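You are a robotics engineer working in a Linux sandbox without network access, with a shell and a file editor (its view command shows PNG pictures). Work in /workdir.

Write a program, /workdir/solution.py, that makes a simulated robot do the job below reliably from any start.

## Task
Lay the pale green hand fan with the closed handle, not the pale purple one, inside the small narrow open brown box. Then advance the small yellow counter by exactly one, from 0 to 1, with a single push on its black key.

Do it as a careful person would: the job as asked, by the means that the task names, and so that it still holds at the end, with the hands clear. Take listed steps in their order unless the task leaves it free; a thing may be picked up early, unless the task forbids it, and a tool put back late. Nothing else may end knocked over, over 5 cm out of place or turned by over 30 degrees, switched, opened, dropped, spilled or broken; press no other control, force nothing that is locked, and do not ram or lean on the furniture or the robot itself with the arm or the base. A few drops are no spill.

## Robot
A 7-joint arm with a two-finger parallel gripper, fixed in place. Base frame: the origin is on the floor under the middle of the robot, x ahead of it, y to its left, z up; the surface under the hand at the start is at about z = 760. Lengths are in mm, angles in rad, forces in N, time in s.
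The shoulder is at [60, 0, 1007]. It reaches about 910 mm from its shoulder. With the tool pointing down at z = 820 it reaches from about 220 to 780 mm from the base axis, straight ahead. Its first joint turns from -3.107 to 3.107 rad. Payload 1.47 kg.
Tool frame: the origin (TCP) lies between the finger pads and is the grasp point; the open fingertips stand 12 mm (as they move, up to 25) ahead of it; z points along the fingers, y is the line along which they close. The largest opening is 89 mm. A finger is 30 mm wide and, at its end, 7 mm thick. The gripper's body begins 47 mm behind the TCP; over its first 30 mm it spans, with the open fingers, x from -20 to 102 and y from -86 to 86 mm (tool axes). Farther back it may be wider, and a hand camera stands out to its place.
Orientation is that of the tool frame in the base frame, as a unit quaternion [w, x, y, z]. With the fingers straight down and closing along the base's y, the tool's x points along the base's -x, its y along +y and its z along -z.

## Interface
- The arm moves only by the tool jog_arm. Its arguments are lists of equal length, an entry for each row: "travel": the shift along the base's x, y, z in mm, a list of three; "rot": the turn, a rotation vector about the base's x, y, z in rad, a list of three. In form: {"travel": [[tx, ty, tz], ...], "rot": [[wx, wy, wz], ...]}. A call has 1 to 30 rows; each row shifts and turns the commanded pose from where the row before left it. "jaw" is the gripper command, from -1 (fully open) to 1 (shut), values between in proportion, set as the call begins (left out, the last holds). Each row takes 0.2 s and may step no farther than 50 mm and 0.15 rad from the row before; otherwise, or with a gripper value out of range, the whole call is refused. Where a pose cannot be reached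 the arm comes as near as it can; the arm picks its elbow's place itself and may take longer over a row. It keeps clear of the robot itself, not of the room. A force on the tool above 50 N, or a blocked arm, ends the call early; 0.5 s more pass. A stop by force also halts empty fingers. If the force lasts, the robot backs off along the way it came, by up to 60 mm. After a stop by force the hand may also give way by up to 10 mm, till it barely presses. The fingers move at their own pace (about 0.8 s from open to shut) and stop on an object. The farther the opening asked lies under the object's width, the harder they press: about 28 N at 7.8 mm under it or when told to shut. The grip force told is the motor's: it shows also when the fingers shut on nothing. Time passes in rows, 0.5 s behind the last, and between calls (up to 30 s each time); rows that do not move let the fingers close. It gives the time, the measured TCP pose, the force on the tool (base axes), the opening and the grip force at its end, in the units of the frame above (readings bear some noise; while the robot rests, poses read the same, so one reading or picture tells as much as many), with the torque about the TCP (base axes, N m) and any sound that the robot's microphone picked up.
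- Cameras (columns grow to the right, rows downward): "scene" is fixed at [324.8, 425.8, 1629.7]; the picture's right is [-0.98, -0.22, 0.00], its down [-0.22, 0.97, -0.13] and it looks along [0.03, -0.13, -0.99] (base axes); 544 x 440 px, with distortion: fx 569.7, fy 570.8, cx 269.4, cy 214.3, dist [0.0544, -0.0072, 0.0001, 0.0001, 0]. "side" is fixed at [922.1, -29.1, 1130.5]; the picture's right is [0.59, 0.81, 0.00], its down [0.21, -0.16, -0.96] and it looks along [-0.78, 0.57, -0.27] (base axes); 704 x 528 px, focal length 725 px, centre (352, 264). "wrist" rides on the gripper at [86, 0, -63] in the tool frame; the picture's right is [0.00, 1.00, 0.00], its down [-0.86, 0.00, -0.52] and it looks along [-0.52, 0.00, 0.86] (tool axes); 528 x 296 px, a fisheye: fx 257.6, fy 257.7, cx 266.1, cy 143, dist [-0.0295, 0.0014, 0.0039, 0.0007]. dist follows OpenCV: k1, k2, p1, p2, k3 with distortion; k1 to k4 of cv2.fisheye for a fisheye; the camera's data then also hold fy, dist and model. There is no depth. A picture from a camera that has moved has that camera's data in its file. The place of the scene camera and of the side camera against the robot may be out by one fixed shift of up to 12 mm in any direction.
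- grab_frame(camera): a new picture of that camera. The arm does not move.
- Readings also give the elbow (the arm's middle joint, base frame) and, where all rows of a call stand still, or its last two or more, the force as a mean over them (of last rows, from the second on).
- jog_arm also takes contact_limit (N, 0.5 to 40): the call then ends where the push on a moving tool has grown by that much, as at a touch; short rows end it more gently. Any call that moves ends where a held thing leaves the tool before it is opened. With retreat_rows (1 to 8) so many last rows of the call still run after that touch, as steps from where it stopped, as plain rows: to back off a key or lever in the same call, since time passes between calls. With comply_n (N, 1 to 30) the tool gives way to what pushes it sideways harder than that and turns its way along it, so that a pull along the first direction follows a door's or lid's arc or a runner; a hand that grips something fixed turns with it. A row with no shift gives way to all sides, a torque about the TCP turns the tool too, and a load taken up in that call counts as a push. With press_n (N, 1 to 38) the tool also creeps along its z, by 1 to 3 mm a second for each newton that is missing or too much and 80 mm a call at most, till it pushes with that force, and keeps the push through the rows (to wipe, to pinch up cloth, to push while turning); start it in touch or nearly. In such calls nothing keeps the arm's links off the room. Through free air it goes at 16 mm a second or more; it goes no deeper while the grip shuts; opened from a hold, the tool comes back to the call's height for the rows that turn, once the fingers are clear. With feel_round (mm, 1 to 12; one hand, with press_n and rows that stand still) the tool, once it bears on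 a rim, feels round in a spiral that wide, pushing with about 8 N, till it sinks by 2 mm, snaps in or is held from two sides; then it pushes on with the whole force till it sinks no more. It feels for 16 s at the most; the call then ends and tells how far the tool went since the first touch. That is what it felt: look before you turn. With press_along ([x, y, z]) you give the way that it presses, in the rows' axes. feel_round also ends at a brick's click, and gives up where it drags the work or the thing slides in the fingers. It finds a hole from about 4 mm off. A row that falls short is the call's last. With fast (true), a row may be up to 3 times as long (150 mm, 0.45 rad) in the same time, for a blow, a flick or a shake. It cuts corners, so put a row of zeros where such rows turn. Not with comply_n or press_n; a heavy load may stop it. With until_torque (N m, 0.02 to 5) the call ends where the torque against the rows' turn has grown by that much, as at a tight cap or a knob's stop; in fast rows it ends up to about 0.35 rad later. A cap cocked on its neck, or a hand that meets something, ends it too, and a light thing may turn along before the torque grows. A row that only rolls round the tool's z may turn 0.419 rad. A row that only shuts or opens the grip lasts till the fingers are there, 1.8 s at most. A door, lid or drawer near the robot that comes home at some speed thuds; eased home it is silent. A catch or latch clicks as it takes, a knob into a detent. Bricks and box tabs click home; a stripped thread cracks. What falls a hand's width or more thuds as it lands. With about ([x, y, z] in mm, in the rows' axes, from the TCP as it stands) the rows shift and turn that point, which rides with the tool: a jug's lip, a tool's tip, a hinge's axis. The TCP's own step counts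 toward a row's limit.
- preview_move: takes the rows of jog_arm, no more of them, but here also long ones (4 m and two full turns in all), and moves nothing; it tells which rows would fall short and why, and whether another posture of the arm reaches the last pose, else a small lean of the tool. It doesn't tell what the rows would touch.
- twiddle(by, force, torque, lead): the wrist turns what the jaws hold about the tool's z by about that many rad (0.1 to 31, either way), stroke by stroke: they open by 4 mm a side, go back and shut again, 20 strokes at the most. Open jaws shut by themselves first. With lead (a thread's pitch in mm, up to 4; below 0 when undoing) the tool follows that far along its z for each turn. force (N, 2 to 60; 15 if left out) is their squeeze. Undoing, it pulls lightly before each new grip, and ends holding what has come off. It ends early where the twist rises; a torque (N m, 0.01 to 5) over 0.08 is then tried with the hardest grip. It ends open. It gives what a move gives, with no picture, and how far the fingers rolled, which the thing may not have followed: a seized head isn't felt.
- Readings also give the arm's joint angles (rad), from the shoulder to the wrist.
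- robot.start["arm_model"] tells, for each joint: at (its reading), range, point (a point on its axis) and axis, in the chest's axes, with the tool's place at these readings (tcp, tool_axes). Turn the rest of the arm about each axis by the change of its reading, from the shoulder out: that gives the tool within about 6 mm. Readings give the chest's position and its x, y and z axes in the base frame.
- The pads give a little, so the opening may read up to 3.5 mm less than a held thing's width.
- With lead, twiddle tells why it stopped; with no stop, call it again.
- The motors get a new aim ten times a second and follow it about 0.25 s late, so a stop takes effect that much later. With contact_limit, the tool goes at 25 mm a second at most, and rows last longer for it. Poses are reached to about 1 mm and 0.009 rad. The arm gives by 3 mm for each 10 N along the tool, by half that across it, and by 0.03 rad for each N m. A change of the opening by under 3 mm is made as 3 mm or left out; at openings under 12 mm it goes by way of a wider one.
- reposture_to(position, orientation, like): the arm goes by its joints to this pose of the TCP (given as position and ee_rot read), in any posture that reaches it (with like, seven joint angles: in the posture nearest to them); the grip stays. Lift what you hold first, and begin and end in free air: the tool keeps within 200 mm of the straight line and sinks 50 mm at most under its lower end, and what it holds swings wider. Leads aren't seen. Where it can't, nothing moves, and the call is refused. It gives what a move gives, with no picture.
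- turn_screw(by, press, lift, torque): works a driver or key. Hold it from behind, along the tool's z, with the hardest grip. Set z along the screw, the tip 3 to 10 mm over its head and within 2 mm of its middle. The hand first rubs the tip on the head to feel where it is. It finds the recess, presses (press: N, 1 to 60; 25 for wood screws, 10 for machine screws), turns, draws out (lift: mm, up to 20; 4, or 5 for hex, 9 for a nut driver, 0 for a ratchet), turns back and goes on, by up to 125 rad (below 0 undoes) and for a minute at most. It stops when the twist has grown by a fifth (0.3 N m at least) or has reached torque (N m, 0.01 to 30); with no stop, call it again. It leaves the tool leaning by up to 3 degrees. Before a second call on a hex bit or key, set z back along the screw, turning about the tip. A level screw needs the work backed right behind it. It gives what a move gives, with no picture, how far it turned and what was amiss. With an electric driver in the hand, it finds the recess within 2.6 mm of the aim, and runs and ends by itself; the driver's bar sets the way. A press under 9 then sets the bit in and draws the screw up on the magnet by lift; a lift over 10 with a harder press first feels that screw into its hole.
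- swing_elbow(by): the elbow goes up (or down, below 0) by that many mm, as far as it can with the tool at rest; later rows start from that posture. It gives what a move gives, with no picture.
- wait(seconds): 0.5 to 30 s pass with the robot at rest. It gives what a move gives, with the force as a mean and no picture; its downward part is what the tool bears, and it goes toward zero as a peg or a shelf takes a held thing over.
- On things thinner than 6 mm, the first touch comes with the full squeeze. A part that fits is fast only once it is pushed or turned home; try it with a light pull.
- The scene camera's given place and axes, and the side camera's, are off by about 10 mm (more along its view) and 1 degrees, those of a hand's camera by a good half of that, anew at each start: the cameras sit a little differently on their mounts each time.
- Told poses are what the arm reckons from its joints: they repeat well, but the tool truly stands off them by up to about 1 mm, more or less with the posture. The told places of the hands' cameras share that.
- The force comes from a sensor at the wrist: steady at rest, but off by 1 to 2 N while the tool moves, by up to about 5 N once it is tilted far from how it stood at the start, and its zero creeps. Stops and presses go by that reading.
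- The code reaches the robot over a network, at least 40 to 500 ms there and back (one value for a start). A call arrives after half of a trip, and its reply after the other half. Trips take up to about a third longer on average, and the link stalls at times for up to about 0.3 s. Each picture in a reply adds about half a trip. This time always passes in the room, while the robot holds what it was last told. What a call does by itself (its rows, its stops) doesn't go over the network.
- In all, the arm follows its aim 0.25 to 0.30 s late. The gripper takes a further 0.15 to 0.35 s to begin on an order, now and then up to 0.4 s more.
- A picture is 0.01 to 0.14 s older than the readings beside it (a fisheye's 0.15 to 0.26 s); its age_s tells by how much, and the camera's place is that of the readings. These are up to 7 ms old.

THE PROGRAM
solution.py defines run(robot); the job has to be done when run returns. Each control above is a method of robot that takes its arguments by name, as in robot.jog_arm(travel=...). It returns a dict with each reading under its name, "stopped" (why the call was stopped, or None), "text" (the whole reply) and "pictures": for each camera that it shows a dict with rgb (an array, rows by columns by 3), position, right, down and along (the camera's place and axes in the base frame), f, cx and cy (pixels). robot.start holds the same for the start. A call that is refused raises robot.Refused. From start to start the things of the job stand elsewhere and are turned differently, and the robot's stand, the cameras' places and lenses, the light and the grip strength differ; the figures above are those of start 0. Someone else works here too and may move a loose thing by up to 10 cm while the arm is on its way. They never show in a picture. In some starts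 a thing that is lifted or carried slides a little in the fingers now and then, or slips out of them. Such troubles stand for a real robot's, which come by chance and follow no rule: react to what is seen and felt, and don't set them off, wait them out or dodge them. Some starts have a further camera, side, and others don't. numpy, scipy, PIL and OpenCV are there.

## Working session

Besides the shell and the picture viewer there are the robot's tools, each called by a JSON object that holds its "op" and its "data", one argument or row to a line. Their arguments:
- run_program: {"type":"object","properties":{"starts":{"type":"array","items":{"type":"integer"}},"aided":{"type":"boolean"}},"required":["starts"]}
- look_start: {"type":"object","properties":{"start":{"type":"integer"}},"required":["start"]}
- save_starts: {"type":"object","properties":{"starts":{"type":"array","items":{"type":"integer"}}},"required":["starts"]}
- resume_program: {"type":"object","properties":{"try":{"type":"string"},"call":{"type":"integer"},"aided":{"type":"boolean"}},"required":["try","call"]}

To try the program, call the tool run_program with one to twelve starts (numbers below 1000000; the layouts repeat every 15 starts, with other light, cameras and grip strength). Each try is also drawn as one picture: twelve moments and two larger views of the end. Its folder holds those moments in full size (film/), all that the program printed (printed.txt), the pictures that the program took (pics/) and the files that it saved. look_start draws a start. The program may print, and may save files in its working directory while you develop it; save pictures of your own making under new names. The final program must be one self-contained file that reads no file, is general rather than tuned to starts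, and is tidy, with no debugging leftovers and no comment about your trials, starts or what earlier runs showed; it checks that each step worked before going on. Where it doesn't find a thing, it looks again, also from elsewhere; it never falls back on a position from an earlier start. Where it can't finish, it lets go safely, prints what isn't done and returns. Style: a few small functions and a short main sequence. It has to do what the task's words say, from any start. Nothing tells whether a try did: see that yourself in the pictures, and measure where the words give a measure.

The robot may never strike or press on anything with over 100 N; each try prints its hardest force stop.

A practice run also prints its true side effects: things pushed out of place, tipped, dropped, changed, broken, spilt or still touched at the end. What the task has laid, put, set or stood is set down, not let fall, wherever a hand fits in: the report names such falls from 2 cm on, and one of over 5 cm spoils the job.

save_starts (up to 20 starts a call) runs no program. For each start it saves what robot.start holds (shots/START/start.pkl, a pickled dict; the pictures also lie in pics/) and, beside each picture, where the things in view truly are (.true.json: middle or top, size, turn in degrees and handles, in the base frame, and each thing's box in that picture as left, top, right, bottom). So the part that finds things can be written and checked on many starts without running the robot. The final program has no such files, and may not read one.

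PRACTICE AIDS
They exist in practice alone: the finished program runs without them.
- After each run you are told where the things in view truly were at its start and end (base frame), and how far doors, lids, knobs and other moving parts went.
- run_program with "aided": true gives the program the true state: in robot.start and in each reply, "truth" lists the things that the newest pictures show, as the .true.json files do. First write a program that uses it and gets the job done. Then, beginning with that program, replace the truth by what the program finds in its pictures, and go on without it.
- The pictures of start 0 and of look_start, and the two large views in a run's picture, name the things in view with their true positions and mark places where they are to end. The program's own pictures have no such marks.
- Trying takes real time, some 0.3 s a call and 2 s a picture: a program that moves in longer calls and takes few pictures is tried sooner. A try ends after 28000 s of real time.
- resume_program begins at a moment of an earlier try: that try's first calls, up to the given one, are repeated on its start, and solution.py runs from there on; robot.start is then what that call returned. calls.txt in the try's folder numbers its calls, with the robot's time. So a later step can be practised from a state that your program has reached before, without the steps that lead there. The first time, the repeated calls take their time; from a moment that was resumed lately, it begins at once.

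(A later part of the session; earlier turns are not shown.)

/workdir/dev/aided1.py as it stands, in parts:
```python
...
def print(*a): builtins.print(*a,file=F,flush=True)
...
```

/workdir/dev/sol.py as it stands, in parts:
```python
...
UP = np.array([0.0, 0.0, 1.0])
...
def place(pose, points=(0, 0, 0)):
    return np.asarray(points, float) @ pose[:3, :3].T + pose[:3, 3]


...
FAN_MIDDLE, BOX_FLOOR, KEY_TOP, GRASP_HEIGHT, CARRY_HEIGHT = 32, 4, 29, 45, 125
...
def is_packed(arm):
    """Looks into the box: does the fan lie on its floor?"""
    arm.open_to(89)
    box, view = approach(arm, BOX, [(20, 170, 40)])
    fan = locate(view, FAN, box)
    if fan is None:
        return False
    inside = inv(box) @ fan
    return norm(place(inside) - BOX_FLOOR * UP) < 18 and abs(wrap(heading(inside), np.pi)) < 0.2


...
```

{"op": "run_program", "data": {
  "starts": [0,14,15],
  "aided": true
}}

```text
start 0: the program ran to its end; ended at 66 s after 36 calls; force stops 0; side effects: none; picture: runs/011_start0/film.png
truly, at the start (base frame, mm): finished fan middle [530.0, 389.0, 792.0], turned 45.0 degrees; fan box top [370.0, 407.0, 761.0], turned 125.0 degrees; count key middle [425.0, 547.0, 785.0], slid to -0.0 (shut 0.0, open 2.0); fan box middle [370.0, 407.0, 795.0], turned 125.0 degrees; zero key middle [454.0, 518.0, 785.0], slid to -0.0 (shut 0.0, open 2.0); fan impeller middle [495.0, 354.0, 783.0], turned to 0.0 degrees (shut 0.0, open 360.0); tally counter middle [445.0, 545.0, 771.0], turned -45.0 degrees; handle cover middle [551.0, 410.0, 790.0], turned 45.0 degrees; green fan power button middle [558.0, 417.0, 794.0], slid to -0.0 (shut 0.0, open 1.0); air tester switch middle [534.0, 605.0, 811.0], turned to 0.0 degrees (shut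 0.0, open 90.0); motor lead middle [185.0, 743.0, 791.0], turned to -0.0 degrees (shut 0.0, open 170.0); cooler lead middle [198.0, 742.0, 780.0], turned to -0.1 degrees (shut 0.0, open 37.0); cooler lead middle [188.0, 749.0, 792.0], turned to -0.0 degrees (shut 0.0, open 170.0); battery lead middle [200.0, 745.0, 780.0], turned to -0.1 degrees (shut 0.0, open 37.0); motor lead middle [171.0, 747.0, 792.0], turned to -0.0 degrees (shut 0.0, open 170.0); battery lead middle [191.0, 753.0, 791.0], turned to -0.0 degrees (shut 0.0, open 170.0)
truly, at the end (base frame, mm): finished fan middle [369.0, 407.0, 796.0], turned 35.0 degrees; fan box top [370.0, 408.0, 761.0], turned 125.0 degrees; count key middle [426.0, 547.0, 785.0], slid to -0.0 (shut 0.0, open 2.0); zero key middle [455.0, 518.0, 785.0], slid to -0.0 (shut 0.0, open 2.0); tally counter middle [445.0, 545.0, 771.0], turned -45.0 degrees; air tester switch middle [534.0, 605.0, 811.0], turned to 0.0 degrees (shut 0.0, open 90.0); green fan power button middle [402.0, 429.0, 798.0], slid to -0.0 (shut 0.0, open 1.0); handle cover middle [393.0, 423.0, 793.0], turned 35.0 degrees; fan box middle [370.0, 408.0, 795.0], turned 125.0 degrees; fan impeller middle [328.0, 378.0, 787.0], turned to 1.5 degrees (shut 0.0, open 360.0); bare fan housing middle [185.0, 750.0, 792.0], turned 147.0 degrees; cooler plug middle [165.0, 766.0, 797.0], turned to -0.0 degrees (shut 0.0, open 170.0); battery plug middle [170.0, 773.0, 794.0], turned to -0.0 degrees (shut 0.0, open 170.0); wired board middle [109.0, 718.0, 783.0], turned -57.0 degrees; wired fan middle [94.0, 741.0, 792.0], turned -57.0 degrees
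truly, parts that move: count key slides from 0 (shut) to 2 (open) mm: -0 at the start, -0 to -0 on the way, -0 at the end; zero key slides from 0 (shut) to 2 (open) mm: -0 at the start, -0 to -0 on the way, -0 at the end; fan impeller turns from 0 (shut) to 360 (open) degrees: 0 at the start, 0 to 1.5 on the way, 1.5 at the end; green fan power button slides from 0 (shut) to 1 (open) mm: -0 at the start, -0 to -0 on the way, -0 at the end; air tester switch turns from 0 (shut) to 90 (open) degrees: 0 at the start, 0 to 0 on the way, 0 at the end; motor lead turns from 0 (shut) to 170 (open) degrees: -0 at the start, -0 to -0 on the way, -0 at the end; cooler lead turns from 0 (shut) to 37 (open) degrees: -0.1 at the start, -0.1 to -0.1 on the way, -0.1 at the end; cooler lead turns from 0 (shut) to 170 (open) degrees: -0 at the start, -0 to -0 on the way, -0 at the end

start 14: the program ran to its end; ended at 59 s after 36 calls; force stops 0; side effects: none; picture: runs/011_start14/film.png
truly, at the start (base frame, mm): finished fan middle [566.0, 425.0, 792.0], turned 45.0 degrees; fan box top [802.0, 112.0, 761.0], turned 32.0 degrees; count key middle [461.0, 583.0, 785.0], slid to -0.0 (shut 0.0, open 2.0)
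truly, at the end (base frame, mm): finished fan middle [804.0, 114.0, 796.0], turned -57.0 degrees; fan box top [801.0, 111.0, 761.0], turned 32.0 degrees; count key middle [461.0, 583.0, 785.0], slid to -0.0 (shut 0.0, open 2.0); zero key middle [490.0, 554.0, 785.0], slid to -0.0 (shut 0.0, open 2.0); tally counter middle [481.0, 580.0, 771.0], turned -45.0 degrees; air tester switch middle [570.0, 641.0, 811.0], turned to 0.0 degrees (shut 0.0, open 90.0); vane wheel middle [763.0, 594.0, 985.0], turned to 0.0 degrees (shut 0.0, open 360.0); bare fan housing middle [220.0, 786.0, 792.0], turned 147.0 degrees; cooler plug middle [200.0, 802.0, 797.0], turned to -0.0 degrees (shut 0.0, open 170.0); battery plug middle [205.0, 809.0, 794.0], turned to -0.0 degrees (shut 0.0, open 170.0); wired board middle [144.0, 754.0, 783.0], turned -57.0 degrees; wired fan middle [129.0, 776.0, 792.0], turned -57.0 degrees
truly, parts that move: count key slides from 0 (shut) to 2 (open) mm: -0 at the start, -0 to -0 on the way, -0 at the end; fan impeller turns from 0 (shut) to 360 (open) degrees: 0 at the start, 0 to 5.5 on the way, 5.2 at the end; purple fan power button slides from 0 (shut) to 1 (open) mm: -0 at the start, -0 to -0 on the way, -0 at the end; bench scale tare button slides from 0 (shut) to 2 (open) mm: -0 at the start, -0 to -0 on the way, -0 at the end; zero key slides from 0 (shut) to 2 (open) mm: -0 at the start, -0 to -0 on the way, -0 at the end; air tester switch turns from 0 (shut) to 90 (open) degrees: 0 at the start, 0 to 0 on the way, 0 at the end; vane wheel turns from 0 (shut) to 360 (open) degrees: 0 at the start, 0 to 0 on the way, 0 at the end; green fan power button slides from 0 (shut) to 1 (open) mm: -0 at the start, -0 to -0 on the way, -0 at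 the end

start 15: the program ran to its end; ended at 56 s after 37 calls; force stops 0; side effects: none; picture: runs/011_start15/film.png
truly, at the start (base frame, mm): finished fan middle [530.0, 389.0, 792.0], turned 45.0 degrees; fan box top [370.0, 407.0, 761.0], turned 125.0 degrees; count key middle [425.0, 547.0, 785.0], slid to -0.0 (shut 0.0, open 2.0); fan impeller middle [495.0, 354.0, 783.0], turned to 0.0 degrees (shut 0.0, open 360.0)
truly, at the end (base frame, mm): finished fan middle [371.0, 408.0, 796.0], turned 35.0 degrees; fan box top [370.0, 408.0, 761.0], turned 125.0 degrees; count key middle [426.0, 547.0, 785.0], slid to -0.0 (shut 0.0, open 2.0); zero key middle [455.0, 518.0, 785.0], slid to -0.0 (shut 0.0, open 2.0); tally counter middle [445.0, 545.0, 771.0], turned -45.0 degrees; air tester switch middle [534.0, 605.0, 811.0], turned to 0.0 degrees (shut 0.0, open 90.0); green fan power button middle [403.0, 430.0, 798.0], slid to -0.0 (shut 0.0, open 1.0); handle cover middle [394.0, 424.0, 793.0], turned 35.0 degrees; fan box middle [370.0, 408.0, 795.0], turned 125.0 degrees; fan impeller middle [329.0, 379.0, 787.0], turned to 1.6 degrees (shut 0.0, open 360.0); vane wheel middle [728.0, 559.0, 985.0], turned to 0.0 degrees (shut 0.0, open 360.0); bare fan housing middle [185.0, 750.0, 792.0], turned 147.0 degrees; motor plug middle [156.0, 750.0, 792.0], turned to -0.0 degrees (shut 0.0, open 170.0); cooler plug middle [165.0, 766.0, 797.0], turned to -0.0 degrees (shut 0.0, open 170.0); battery plug middle [170.0, 773.0, 794.0], turned to -0.0 degrees (shut 0.0, open 170.0); wired board middle [109.0, 718.0, 783.0], turned -57.0 degrees
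truly, parts that move: count key slides from 0 (shut) to 2 (open) mm: -0 at the start, -0 to -0 on the way, -0 at the end; fan impeller turns from 0 (shut) to 360 (open) degrees: 0 at the start, 0 to 1.6 on the way, 1.6 at the end; zero key slides from 0 (shut) to 2 (open) mm: -0 at the start, -0 to -0 on the way, -0 at the end; green fan power button slides from 0 (shut) to 1 (open) mm: -0 at the start, -0 to -0 on the way, -0 at the end; air tester switch turns from 0 (shut) to 90 (open) degrees: 0 at the start, 0 to 0 on the way, 0 at the end; vane wheel turns from 0 (shut) to 360 (open) degrees: 0 at the start, 0 to 0 on the way, 0 at the end; motor plug turns from 0 (shut) to 170 (open) degrees: -0 at the start, -0 to -0 on the way, -0 at the end; cooler plug turns from 0 (shut) to 170 (open) degrees: -0 at the start, -0 to -0 on the way, -0 at the end
```

```bash
cd /workdir/runs; cat 011_start15/trace.txt | cut -c1-260; echo; grep -E "locate|held|mount|pic|heard" 011_start14/trace.txt | cut -c1-220; grep -E "locate|held|mount" 011_start0/trace.txt | cut -c1-220
```

```text
start [('fan', [530.0, 389.0, 792.0], 45.0, 0), ('box', [370.0, 407.0, 761.0], 125.0), ('key', [425.0, 547.0, 785.0])]
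   locate green fan ([531.3, 389.2, 761.1], 45.7) [0.75] all [0.79, 0.75, 0.69, 0.63, 0.62] 0.7
   locate open box ([368.7, 408.8, 765.1], 35.0) [1.0] all [1.0, 1.0, 0.48, 0.48, 0.36] 0.7
   locate counter ([426.0, 551.8, 761.5], -45.5) [1.0] all [1.0, 0.84] 0.6
1 jog_arm 1 {'jaw': -1.0} 2.3 [413.4, 49.3, 1077.7] [0.1, 0.0, 0.0] 88.9 {}
2 jog_arm 22 {} 7.3 [385.1, 421.1, 929.8] [0.2, 0.1, 0.1] 88.9 {}
4 pic wrist [('fan', [530.0, 389.0, 792.0], 45.0, 0), ('box', [370.0, 407.0, 761.0], 125.0), ('key', [425.0, 547.0, 785.0])]
   mount [87.8, -5.3, -66.7] 0.78
   locate open box ([370.3, 407.6, 760.3], 35.1) [1.0] all [1.0, 1.0, 1.0, 0.57, 0.57] 0.2
   locate green fan ([530.8, 388.3, 757.8], 45.2) [0.98] all [0.98, 0.38, 0.25, 0.16, 0.13] 0.2
5 jog_arm 5 {} 10.6 [541.5, 400.5, 895.1] [0.2, 0.2, -0.1] 88.9 {}
7 pic wrist [('fan', [530.0, 389.0, 792.0], 45.0, 0), ('box', [370.0, 407.0, 761.0], 125.0), ('key', [425.0, 547.0, 785.0])]
   mount [87.8, -5.1, -66.5] 0.84
   locate green fan ([529.9, 389.8, 758.7], 45.0) [1.0] all [1.0, 1.0, 0.53, 0.47, 0.44] 0.3
8 jog_arm 2 {} 13.1 [529.7, 389.8, 850.6] [-0.1, -0.1, 0.3] 88.9 {}
10 pic wrist [('fan', [530.0, 389.0, 792.0], 45.0, 0), ('box', [370.0, 407.0, 761.0], 125.0), ('key', [425.0, 547.0, 785.0])]
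   mount [87.8, -5.1, -66.7] 0.85
   locate green fan ([530.0, 389.6, 758.7], 45.0) [1.0] all [1.0, 1.0, 0.99, 0.6, 0.5] 0.2
11 jog_arm 1 {'jaw': 0.01} 16.1 [530.7, 389.2, 852.7] [0.2, 0.0, -0.2] 44.1 {}
12 jog_arm 2 {'contact_limit': 6} 18.6 [529.2, 389.7, 804.2] [0.2, 0.0, -0.1] 44.1 {}
13 jog_arm 1 {'jaw': 1.0} 20.0 [529.7, 390.1, 804.9] [0.9, 0.1, 0.0] 28.7 {}
14 jog_arm 3 {} 21.2 [528.5, 389.5, 896.7] [0.1, 0.0, -1.5] 28.7 {}
15 jog_arm 5 {} 22.9 [383.2, 416.3, 898.9] [0.3, 0.2, -1.0] 28.7 {}
17 pic wrist [('fan', [384.0, 417.0, 885.0], 35.0, 0), ('box', [370.0, 407.0, 761.0], 125.0), ('key', [425.0, 547.0, 785.0])]
   held [0.0, -0.1, 13.5] [0.2, -0.8, 0.1] [0.82, 0.83, 0.82]
   locate open box ([369.9, 407.7, 758.6], 35.2) [1.0] all [1.0, 1.0, 1.0] 0.1
18 jog_arm 1 {} 25.0 [369.9, 407.8, 898.5] [-0.2, -0.2, -1.3] 28.7 {}
19 jog_arm 7 {'contact_limit': 3} 29.6 [370.6, 407.8, 809.0] [0.0, -0.6, 0.2] 28.7 {'stopped': "stopped in row 7: the force on the tool changed by as much as was asked; the commanded pose now lies on the row's line, as far along as the tool got", 'stopped in r
20 jog_arm 1 {'jaw': 0.21} 30.9 [370.7, 408.2, 811.2] [-0.4, -0.8, 3.2] 32.9 {}
21 jog_arm 1 {'jaw': 0.21} 31.7 [370.7, 408.2, 811.2] [-0.4, -0.6, 3.2] 32.9 {}
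22 jog_arm 3 {} 32.9 [370.0, 407.8, 897.8] [0.4, 0.2, 0.0] 34.3 {}
23 jog_arm 1 {'jaw': -1.0} 34.5 [370.2, 407.8, 897.8] [0.2, -0.1, -0.1] 88.9 {}
24 jog_arm 2 {} 35.5 [385.4, 419.5, 929.9] [-0.1, 0.0, 0.0] 88.5 {}
26 pic wrist [('fan', [371.0, 408.0, 796.0], 35.0, 0), ('box', [370.0, 408.0, 761.0], 125.0), ('key', [425.0, 547.0, 785.0])]
   mount [87.8, -5.1, -66.7] 0.8
   locate open box ([369.9, 408.4, 760.3], 35.0) [1.0] all [1.0, 1.0, 1.0] 0.1
   locate green fan ([366.4, 406.1, 758.9], 35.0) [0.95] all [0.95, 0.51, 0.47, 0.4, 0.38] 0.3
27 jog_arm 3 {} 38.5 [324.6, 340.4, 929.5] [0.2, 0.1, 0.0] 88.9 {}
28 jog_arm 8 {} 41.5 [434.5, 564.8, 896.0] [0.1, 0.2, 0.1] 88.9 {}
30 pic wrist [('fan', [371.0, 408.0, 796.0], 35.0, 0), ('box', [370.0, 408.0, 761.0], 125.0), ('key', [425.0, 547.0, 785.0])]
   mount [87.8, -5.1, -66.7] 0.85
   locate counter ([424.1, 547.3, 757.0], -44.6) [0.94] all [0.94, 0.94, 0.74] 0.1
31 jog_arm 2 {} 44.6 [424.2, 546.6, 849.4] [0.2, 0.0, -0.1] 88.9 {}
33 pic wrist [('fan', [371.0, 408.0, 796.0], 35.0, 0), ('box', [370.0, 408.0, 761.0], 125.0), ('key', [425.0, 547.0, 785.0])]
   mount [87.8, -5.1, -66.7] 0.84
   locate counter ([424.7, 546.6, 757.2], -44.3) [0.94] all [0.94, 0.94, 0.73, 0.0, 0.0] 0.1
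34 jog_arm 1 {} 46.9 [424.0, 546.9, 850.8] [0.3, -0.1, -0.1] 88.9 {}
35 jog_arm 1 {'jaw': 1.0} 48.5 [424.0, 546.9, 850.9] [0.1, -0.1, -0.1] 0.0 {}
36 jog_arm 27 {'contact_limit': 5, 'retreat_rows': 1} 54.6 [424.3, 547.2, 831.0] [0.0, 0.1, -0.2] 0.0 {'heard': 'click'}
37 jog_arm 2 {} 55.6 [424.6, 546.3, 899.8] [0.1, 0.0, -0.7] 0.0 {}

   locate green fan ([571.8, 442.9, 760.6], 44.3) [0.83] all [0.83, 0.8, 0.61, 0.61, 0.59] 0.9
   locate open box ([816.5, 122.1, 760.5], 121.7) [1.0] all [1.0, 1.0, 0.56, 0.56, 0.46] 0.5
   locate counter ([468.3, 609.3, 760.5], -44.2) [1.0] all [1.0, 0.86] 0.4
4 pic wrist [('fan', [566.0, 425.0, 792.0], 45.0, 0), ('box', [802.0, 112.0, 761.0], 32.0), ('key', [461.0, 583.0, 785.0])]
   mount [89.9, -0.2, -57.5] 0.96
   locate open box ([803.0, 113.0, 757.8], 121.7) [1.0] all [1.0, 1.0, 1.0, 0.52, 0.52] 0.2
   locate green fan None [] all [0.98, 0.26, 0.0] 0.1
7 pic wrist [('fan', [566.0, 425.0, 792.0], 45.0, 0), ('box', [802.0, 112.0, 761.0], 32.0), ('key', [461.0, 583.0, 785.0])]
   mount [89.9, -0.2, -57.5] 0.93
   locate green fan ([566.4, 426.4, 759.4], 44.6) [1.0] all [1.0, 1.0, 0.56, 0.54, 0.43] 0.3
10 pic wrist [('fan', [566.0, 425.0, 792.0], 45.0, 0), ('box', [802.0, 112.0, 761.0], 32.0), ('key', [461.0, 583.0, 785.0])]
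   mount [89.9, -0.2, -57.5] 0.93
   locate green fan ([566.0, 425.2, 759.0], 44.6) [1.0] all [1.0, 1.0, 0.76, 0.71, 0.61] 0.2
17 pic wrist [('fan', [811.0, 99.0, 885.0], -58.0, 12), ('box', [802.0, 112.0, 761.0], 32.0), ('key', [461.0, 583.0, 785.0])]
   held [-0.2, 0.1, 12.7] [-0.0, -0.4, 0.3] [0.81, 0.8, 0.8]
   locate open box ([802.9, 112.9, 760.3], 121.5) [0.98] all [0.98, 0.98, 0.98] 0.1
25 pic wrist [('fan', [804.0, 114.0, 796.0], -57.0, 0), ('box', [801.0, 111.0, 761.0], 32.0), ('key', [461.0, 583.0, 785.0])]
   mount [89.9, -0.2, -57.5] 0.96
   locate open box ([802.0, 112.1, 757.3], 121.6) [1.0] all [1.0, 1.0, 1.0] 0.1
   locate green fan ([805.0, 116.1, 762.1], -57.6) [0.94] all [0.94, 0.92, 0.75, 0.46, 0.45] 0.3
29 pic wrist [('fan', [804.0, 114.0, 796.0], -57.0, 0), ('box', [801.0, 111.0, 761.0], 32.0), ('key', [461.0, 583.0, 785.0])]
   mount [89.9, -0.4, -57.3] 0.96
   locate counter ([459.8, 582.8, 756.1], -44.9) [0.93] all [0.93, 0.75, 0.31, 0.0, 0.0] 0.1
32 pic wrist [('fan', [804.0, 114.0, 796.0], -57.0, 0), ('box', [801.0, 111.0, 761.0], 32.0), ('key', [461.0, 583.0, 785.0])]
   mount [89.9, -0.4, -57.3] 0.96
   locate counter ([459.9, 582.1, 756.9], -44.6) [0.93] all [0.93, 0.93, 0.72, 0.0, 0.0] 0.1
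35 jog_arm 27 {'contact_limit': 5, 'retreat_rows': 1} 57.6 [460.1, 581.7, 832.3] [0.2, 0.0, 0.4] 0.0 {'heard': 'click'}
   locate green fan ([534.7, 389.7, 762.3], 46.0) [0.88] all [0.88, 0.62, 0.51, 0.51, 0.45] 0.8
   locate open box ([373.7, 410.3, 763.5], 35.3) [0.75] all [0.75, 0.75, 0.36, 0.36, 0.31] 0.7
   locate counter ([429.0, 552.0, 762.3], -44.9) [1.0] all [1.0, 0.83] 0.5
   mount [91.4, -3.4, -58.1] 0.87
   locate open box ([369.2, 405.8, 758.1], 34.9) [1.0] all [1.0, 1.0, 1.0, 0.52, 0.52] 0.2
   locate green fan ([530.5, 387.1, 757.6], 44.8) [0.99] all [0.99, 0.57, 0.43, 0.33, 0.23] 0.2
   mount [91.3, -3.4, -58.1] 0.94
   locate green fan ([530.0, 388.6, 758.0], 44.8) [1.0] all [1.0, 1.0, 0.91, 0.58, 0.56] 0.3
   mount [91.5, -3.1, -58.0] 0.95
   locate green fan ([529.9, 388.4, 757.8], 44.8) [1.0] all [1.0, 1.0, 0.99, 0.75, 0.62] 0.2
   held [0.8, -0.2, 14.6] [-0.0, -0.6, 0.1] [0.82, 0.82, 0.69]
   locate open box ([369.4, 406.3, 756.7], 34.8) [1.0] all [1.0, 1.0, 1.0] 0.1
   mount [91.5, -3.1, -58.0] 0.86
   locate open box ([369.2, 406.4, 757.9], 35.1) [1.0] all [1.0, 1.0, 1.0] 0.1
   locate green fan ([364.7, 403.8, 759.3], 34.5) [1.0] all [1.0, 1.0, 0.57, 0.52, 0.39] 0.3
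   mount [91.5, -3.0, -58.0] 0.97
   locate counter ([424.3, 545.3, 756.2], -44.3) [0.93] all [0.93, 0.93, 0.73] 0.1
   mount [91.5, -3.2, -58.2] 0.98
   locate counter ([424.5, 545.1, 756.1], -44.4) [0.93] all [0.93, 0.93, 0.72, 0.0, 0.0] 0.1
```

View /workdir/runs/011_start14/film.png

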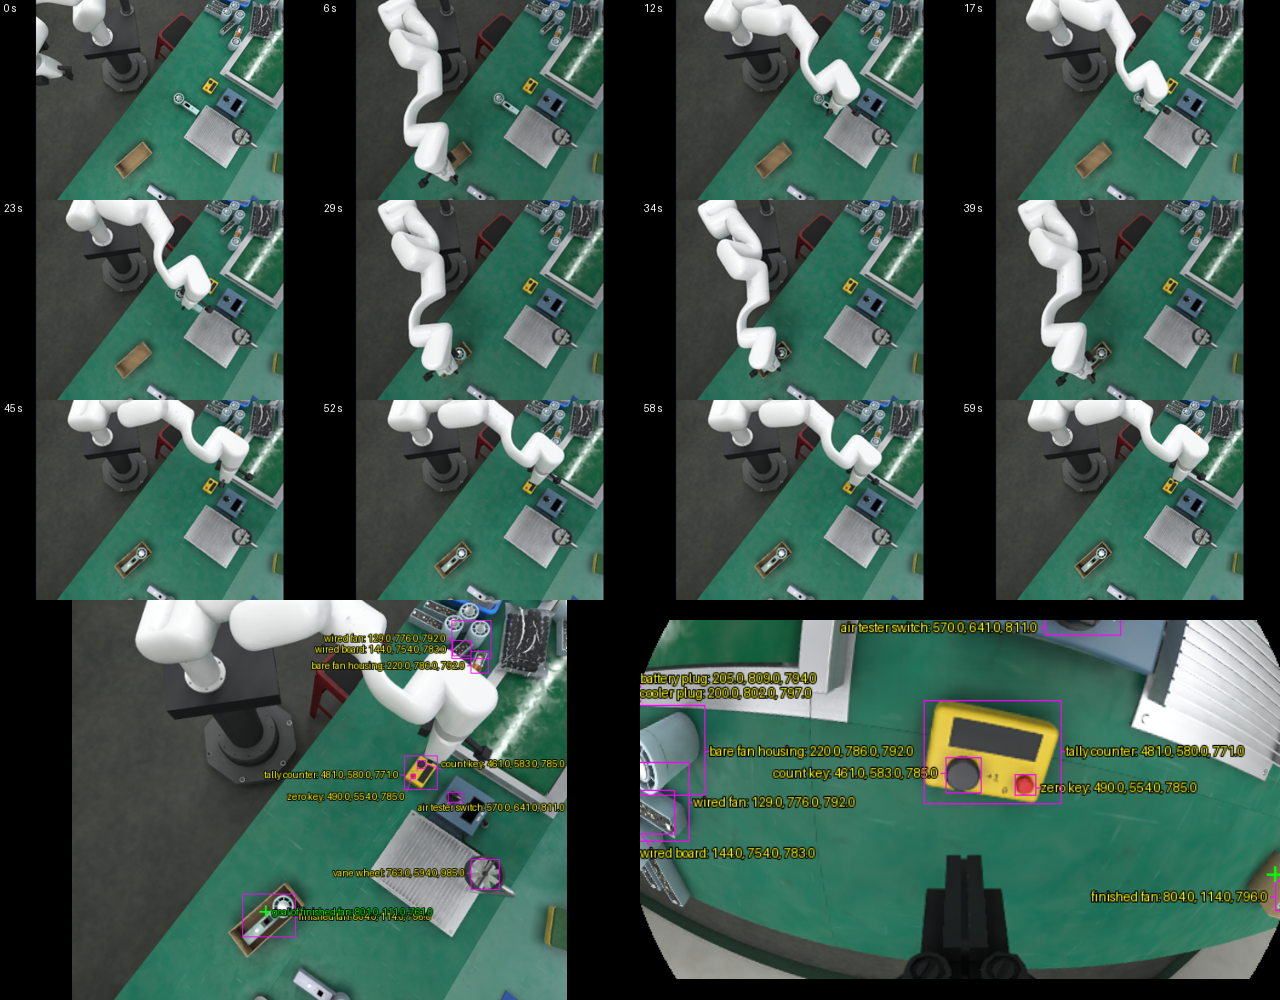

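```bash
cd /workdir/dev; python - <<'EOF'
s=open('sol.py').read()
s=s.replace("norm(place(inside) - BOX_FLOOR * UP) < 18","norm(place(inside)) < 22")
open('sol.py','w').write(s)
EOF
cat sol.py harness.py > ../solution.py
cat > summ.py <<'EOF'
import sys,glob,re,pickle,numpy as np
for d in sorted(glob.glob('/workdir/runs/'+sys.argv[1]),key=lambda d:(d.split('_')[0],int(d.split('start')[-1]))):
    T=open(d+'/trace.txt').read().split('\n'); s,L=pickle.load(open(d+'/log.pkl','rb'))
    held=[re.sub(r'\s+held ','',l).split('] [0.')[0] if 0 else l[8:] for l in T if l.startswith('   held')]
    qs={}
    for l in T:
        m=re.match(r'\s+locate (\w+ ?\w*) (None|\(.*\)) \[(.*?)\] all',l)
        if m: qs.setdefault(m[1][0],[]).append(m[3][:4] or '-')
    low=[g['position'][2] for n,k,g in L if k.get('contact_limit')==3]
    ev=[(i+1,str(g.get('heard',''))+('|LEFT' if 'left the' in str(g['stopped']) else '')+('|OOR' if any('out of reach' in a for a in g) else '')) for i,(n,k,g) in enumerate(L)]
    print(d.split('/')[-1],len(L),'low',low,[e for e in ev if e[1]],' '.join(k+':'+','.join(v) for k,v in qs.items()),'|',*held,'|',open(d+'/printed.txt').read().strip().replace('\n',' / '))
EOF
```

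```text
(no output)
```

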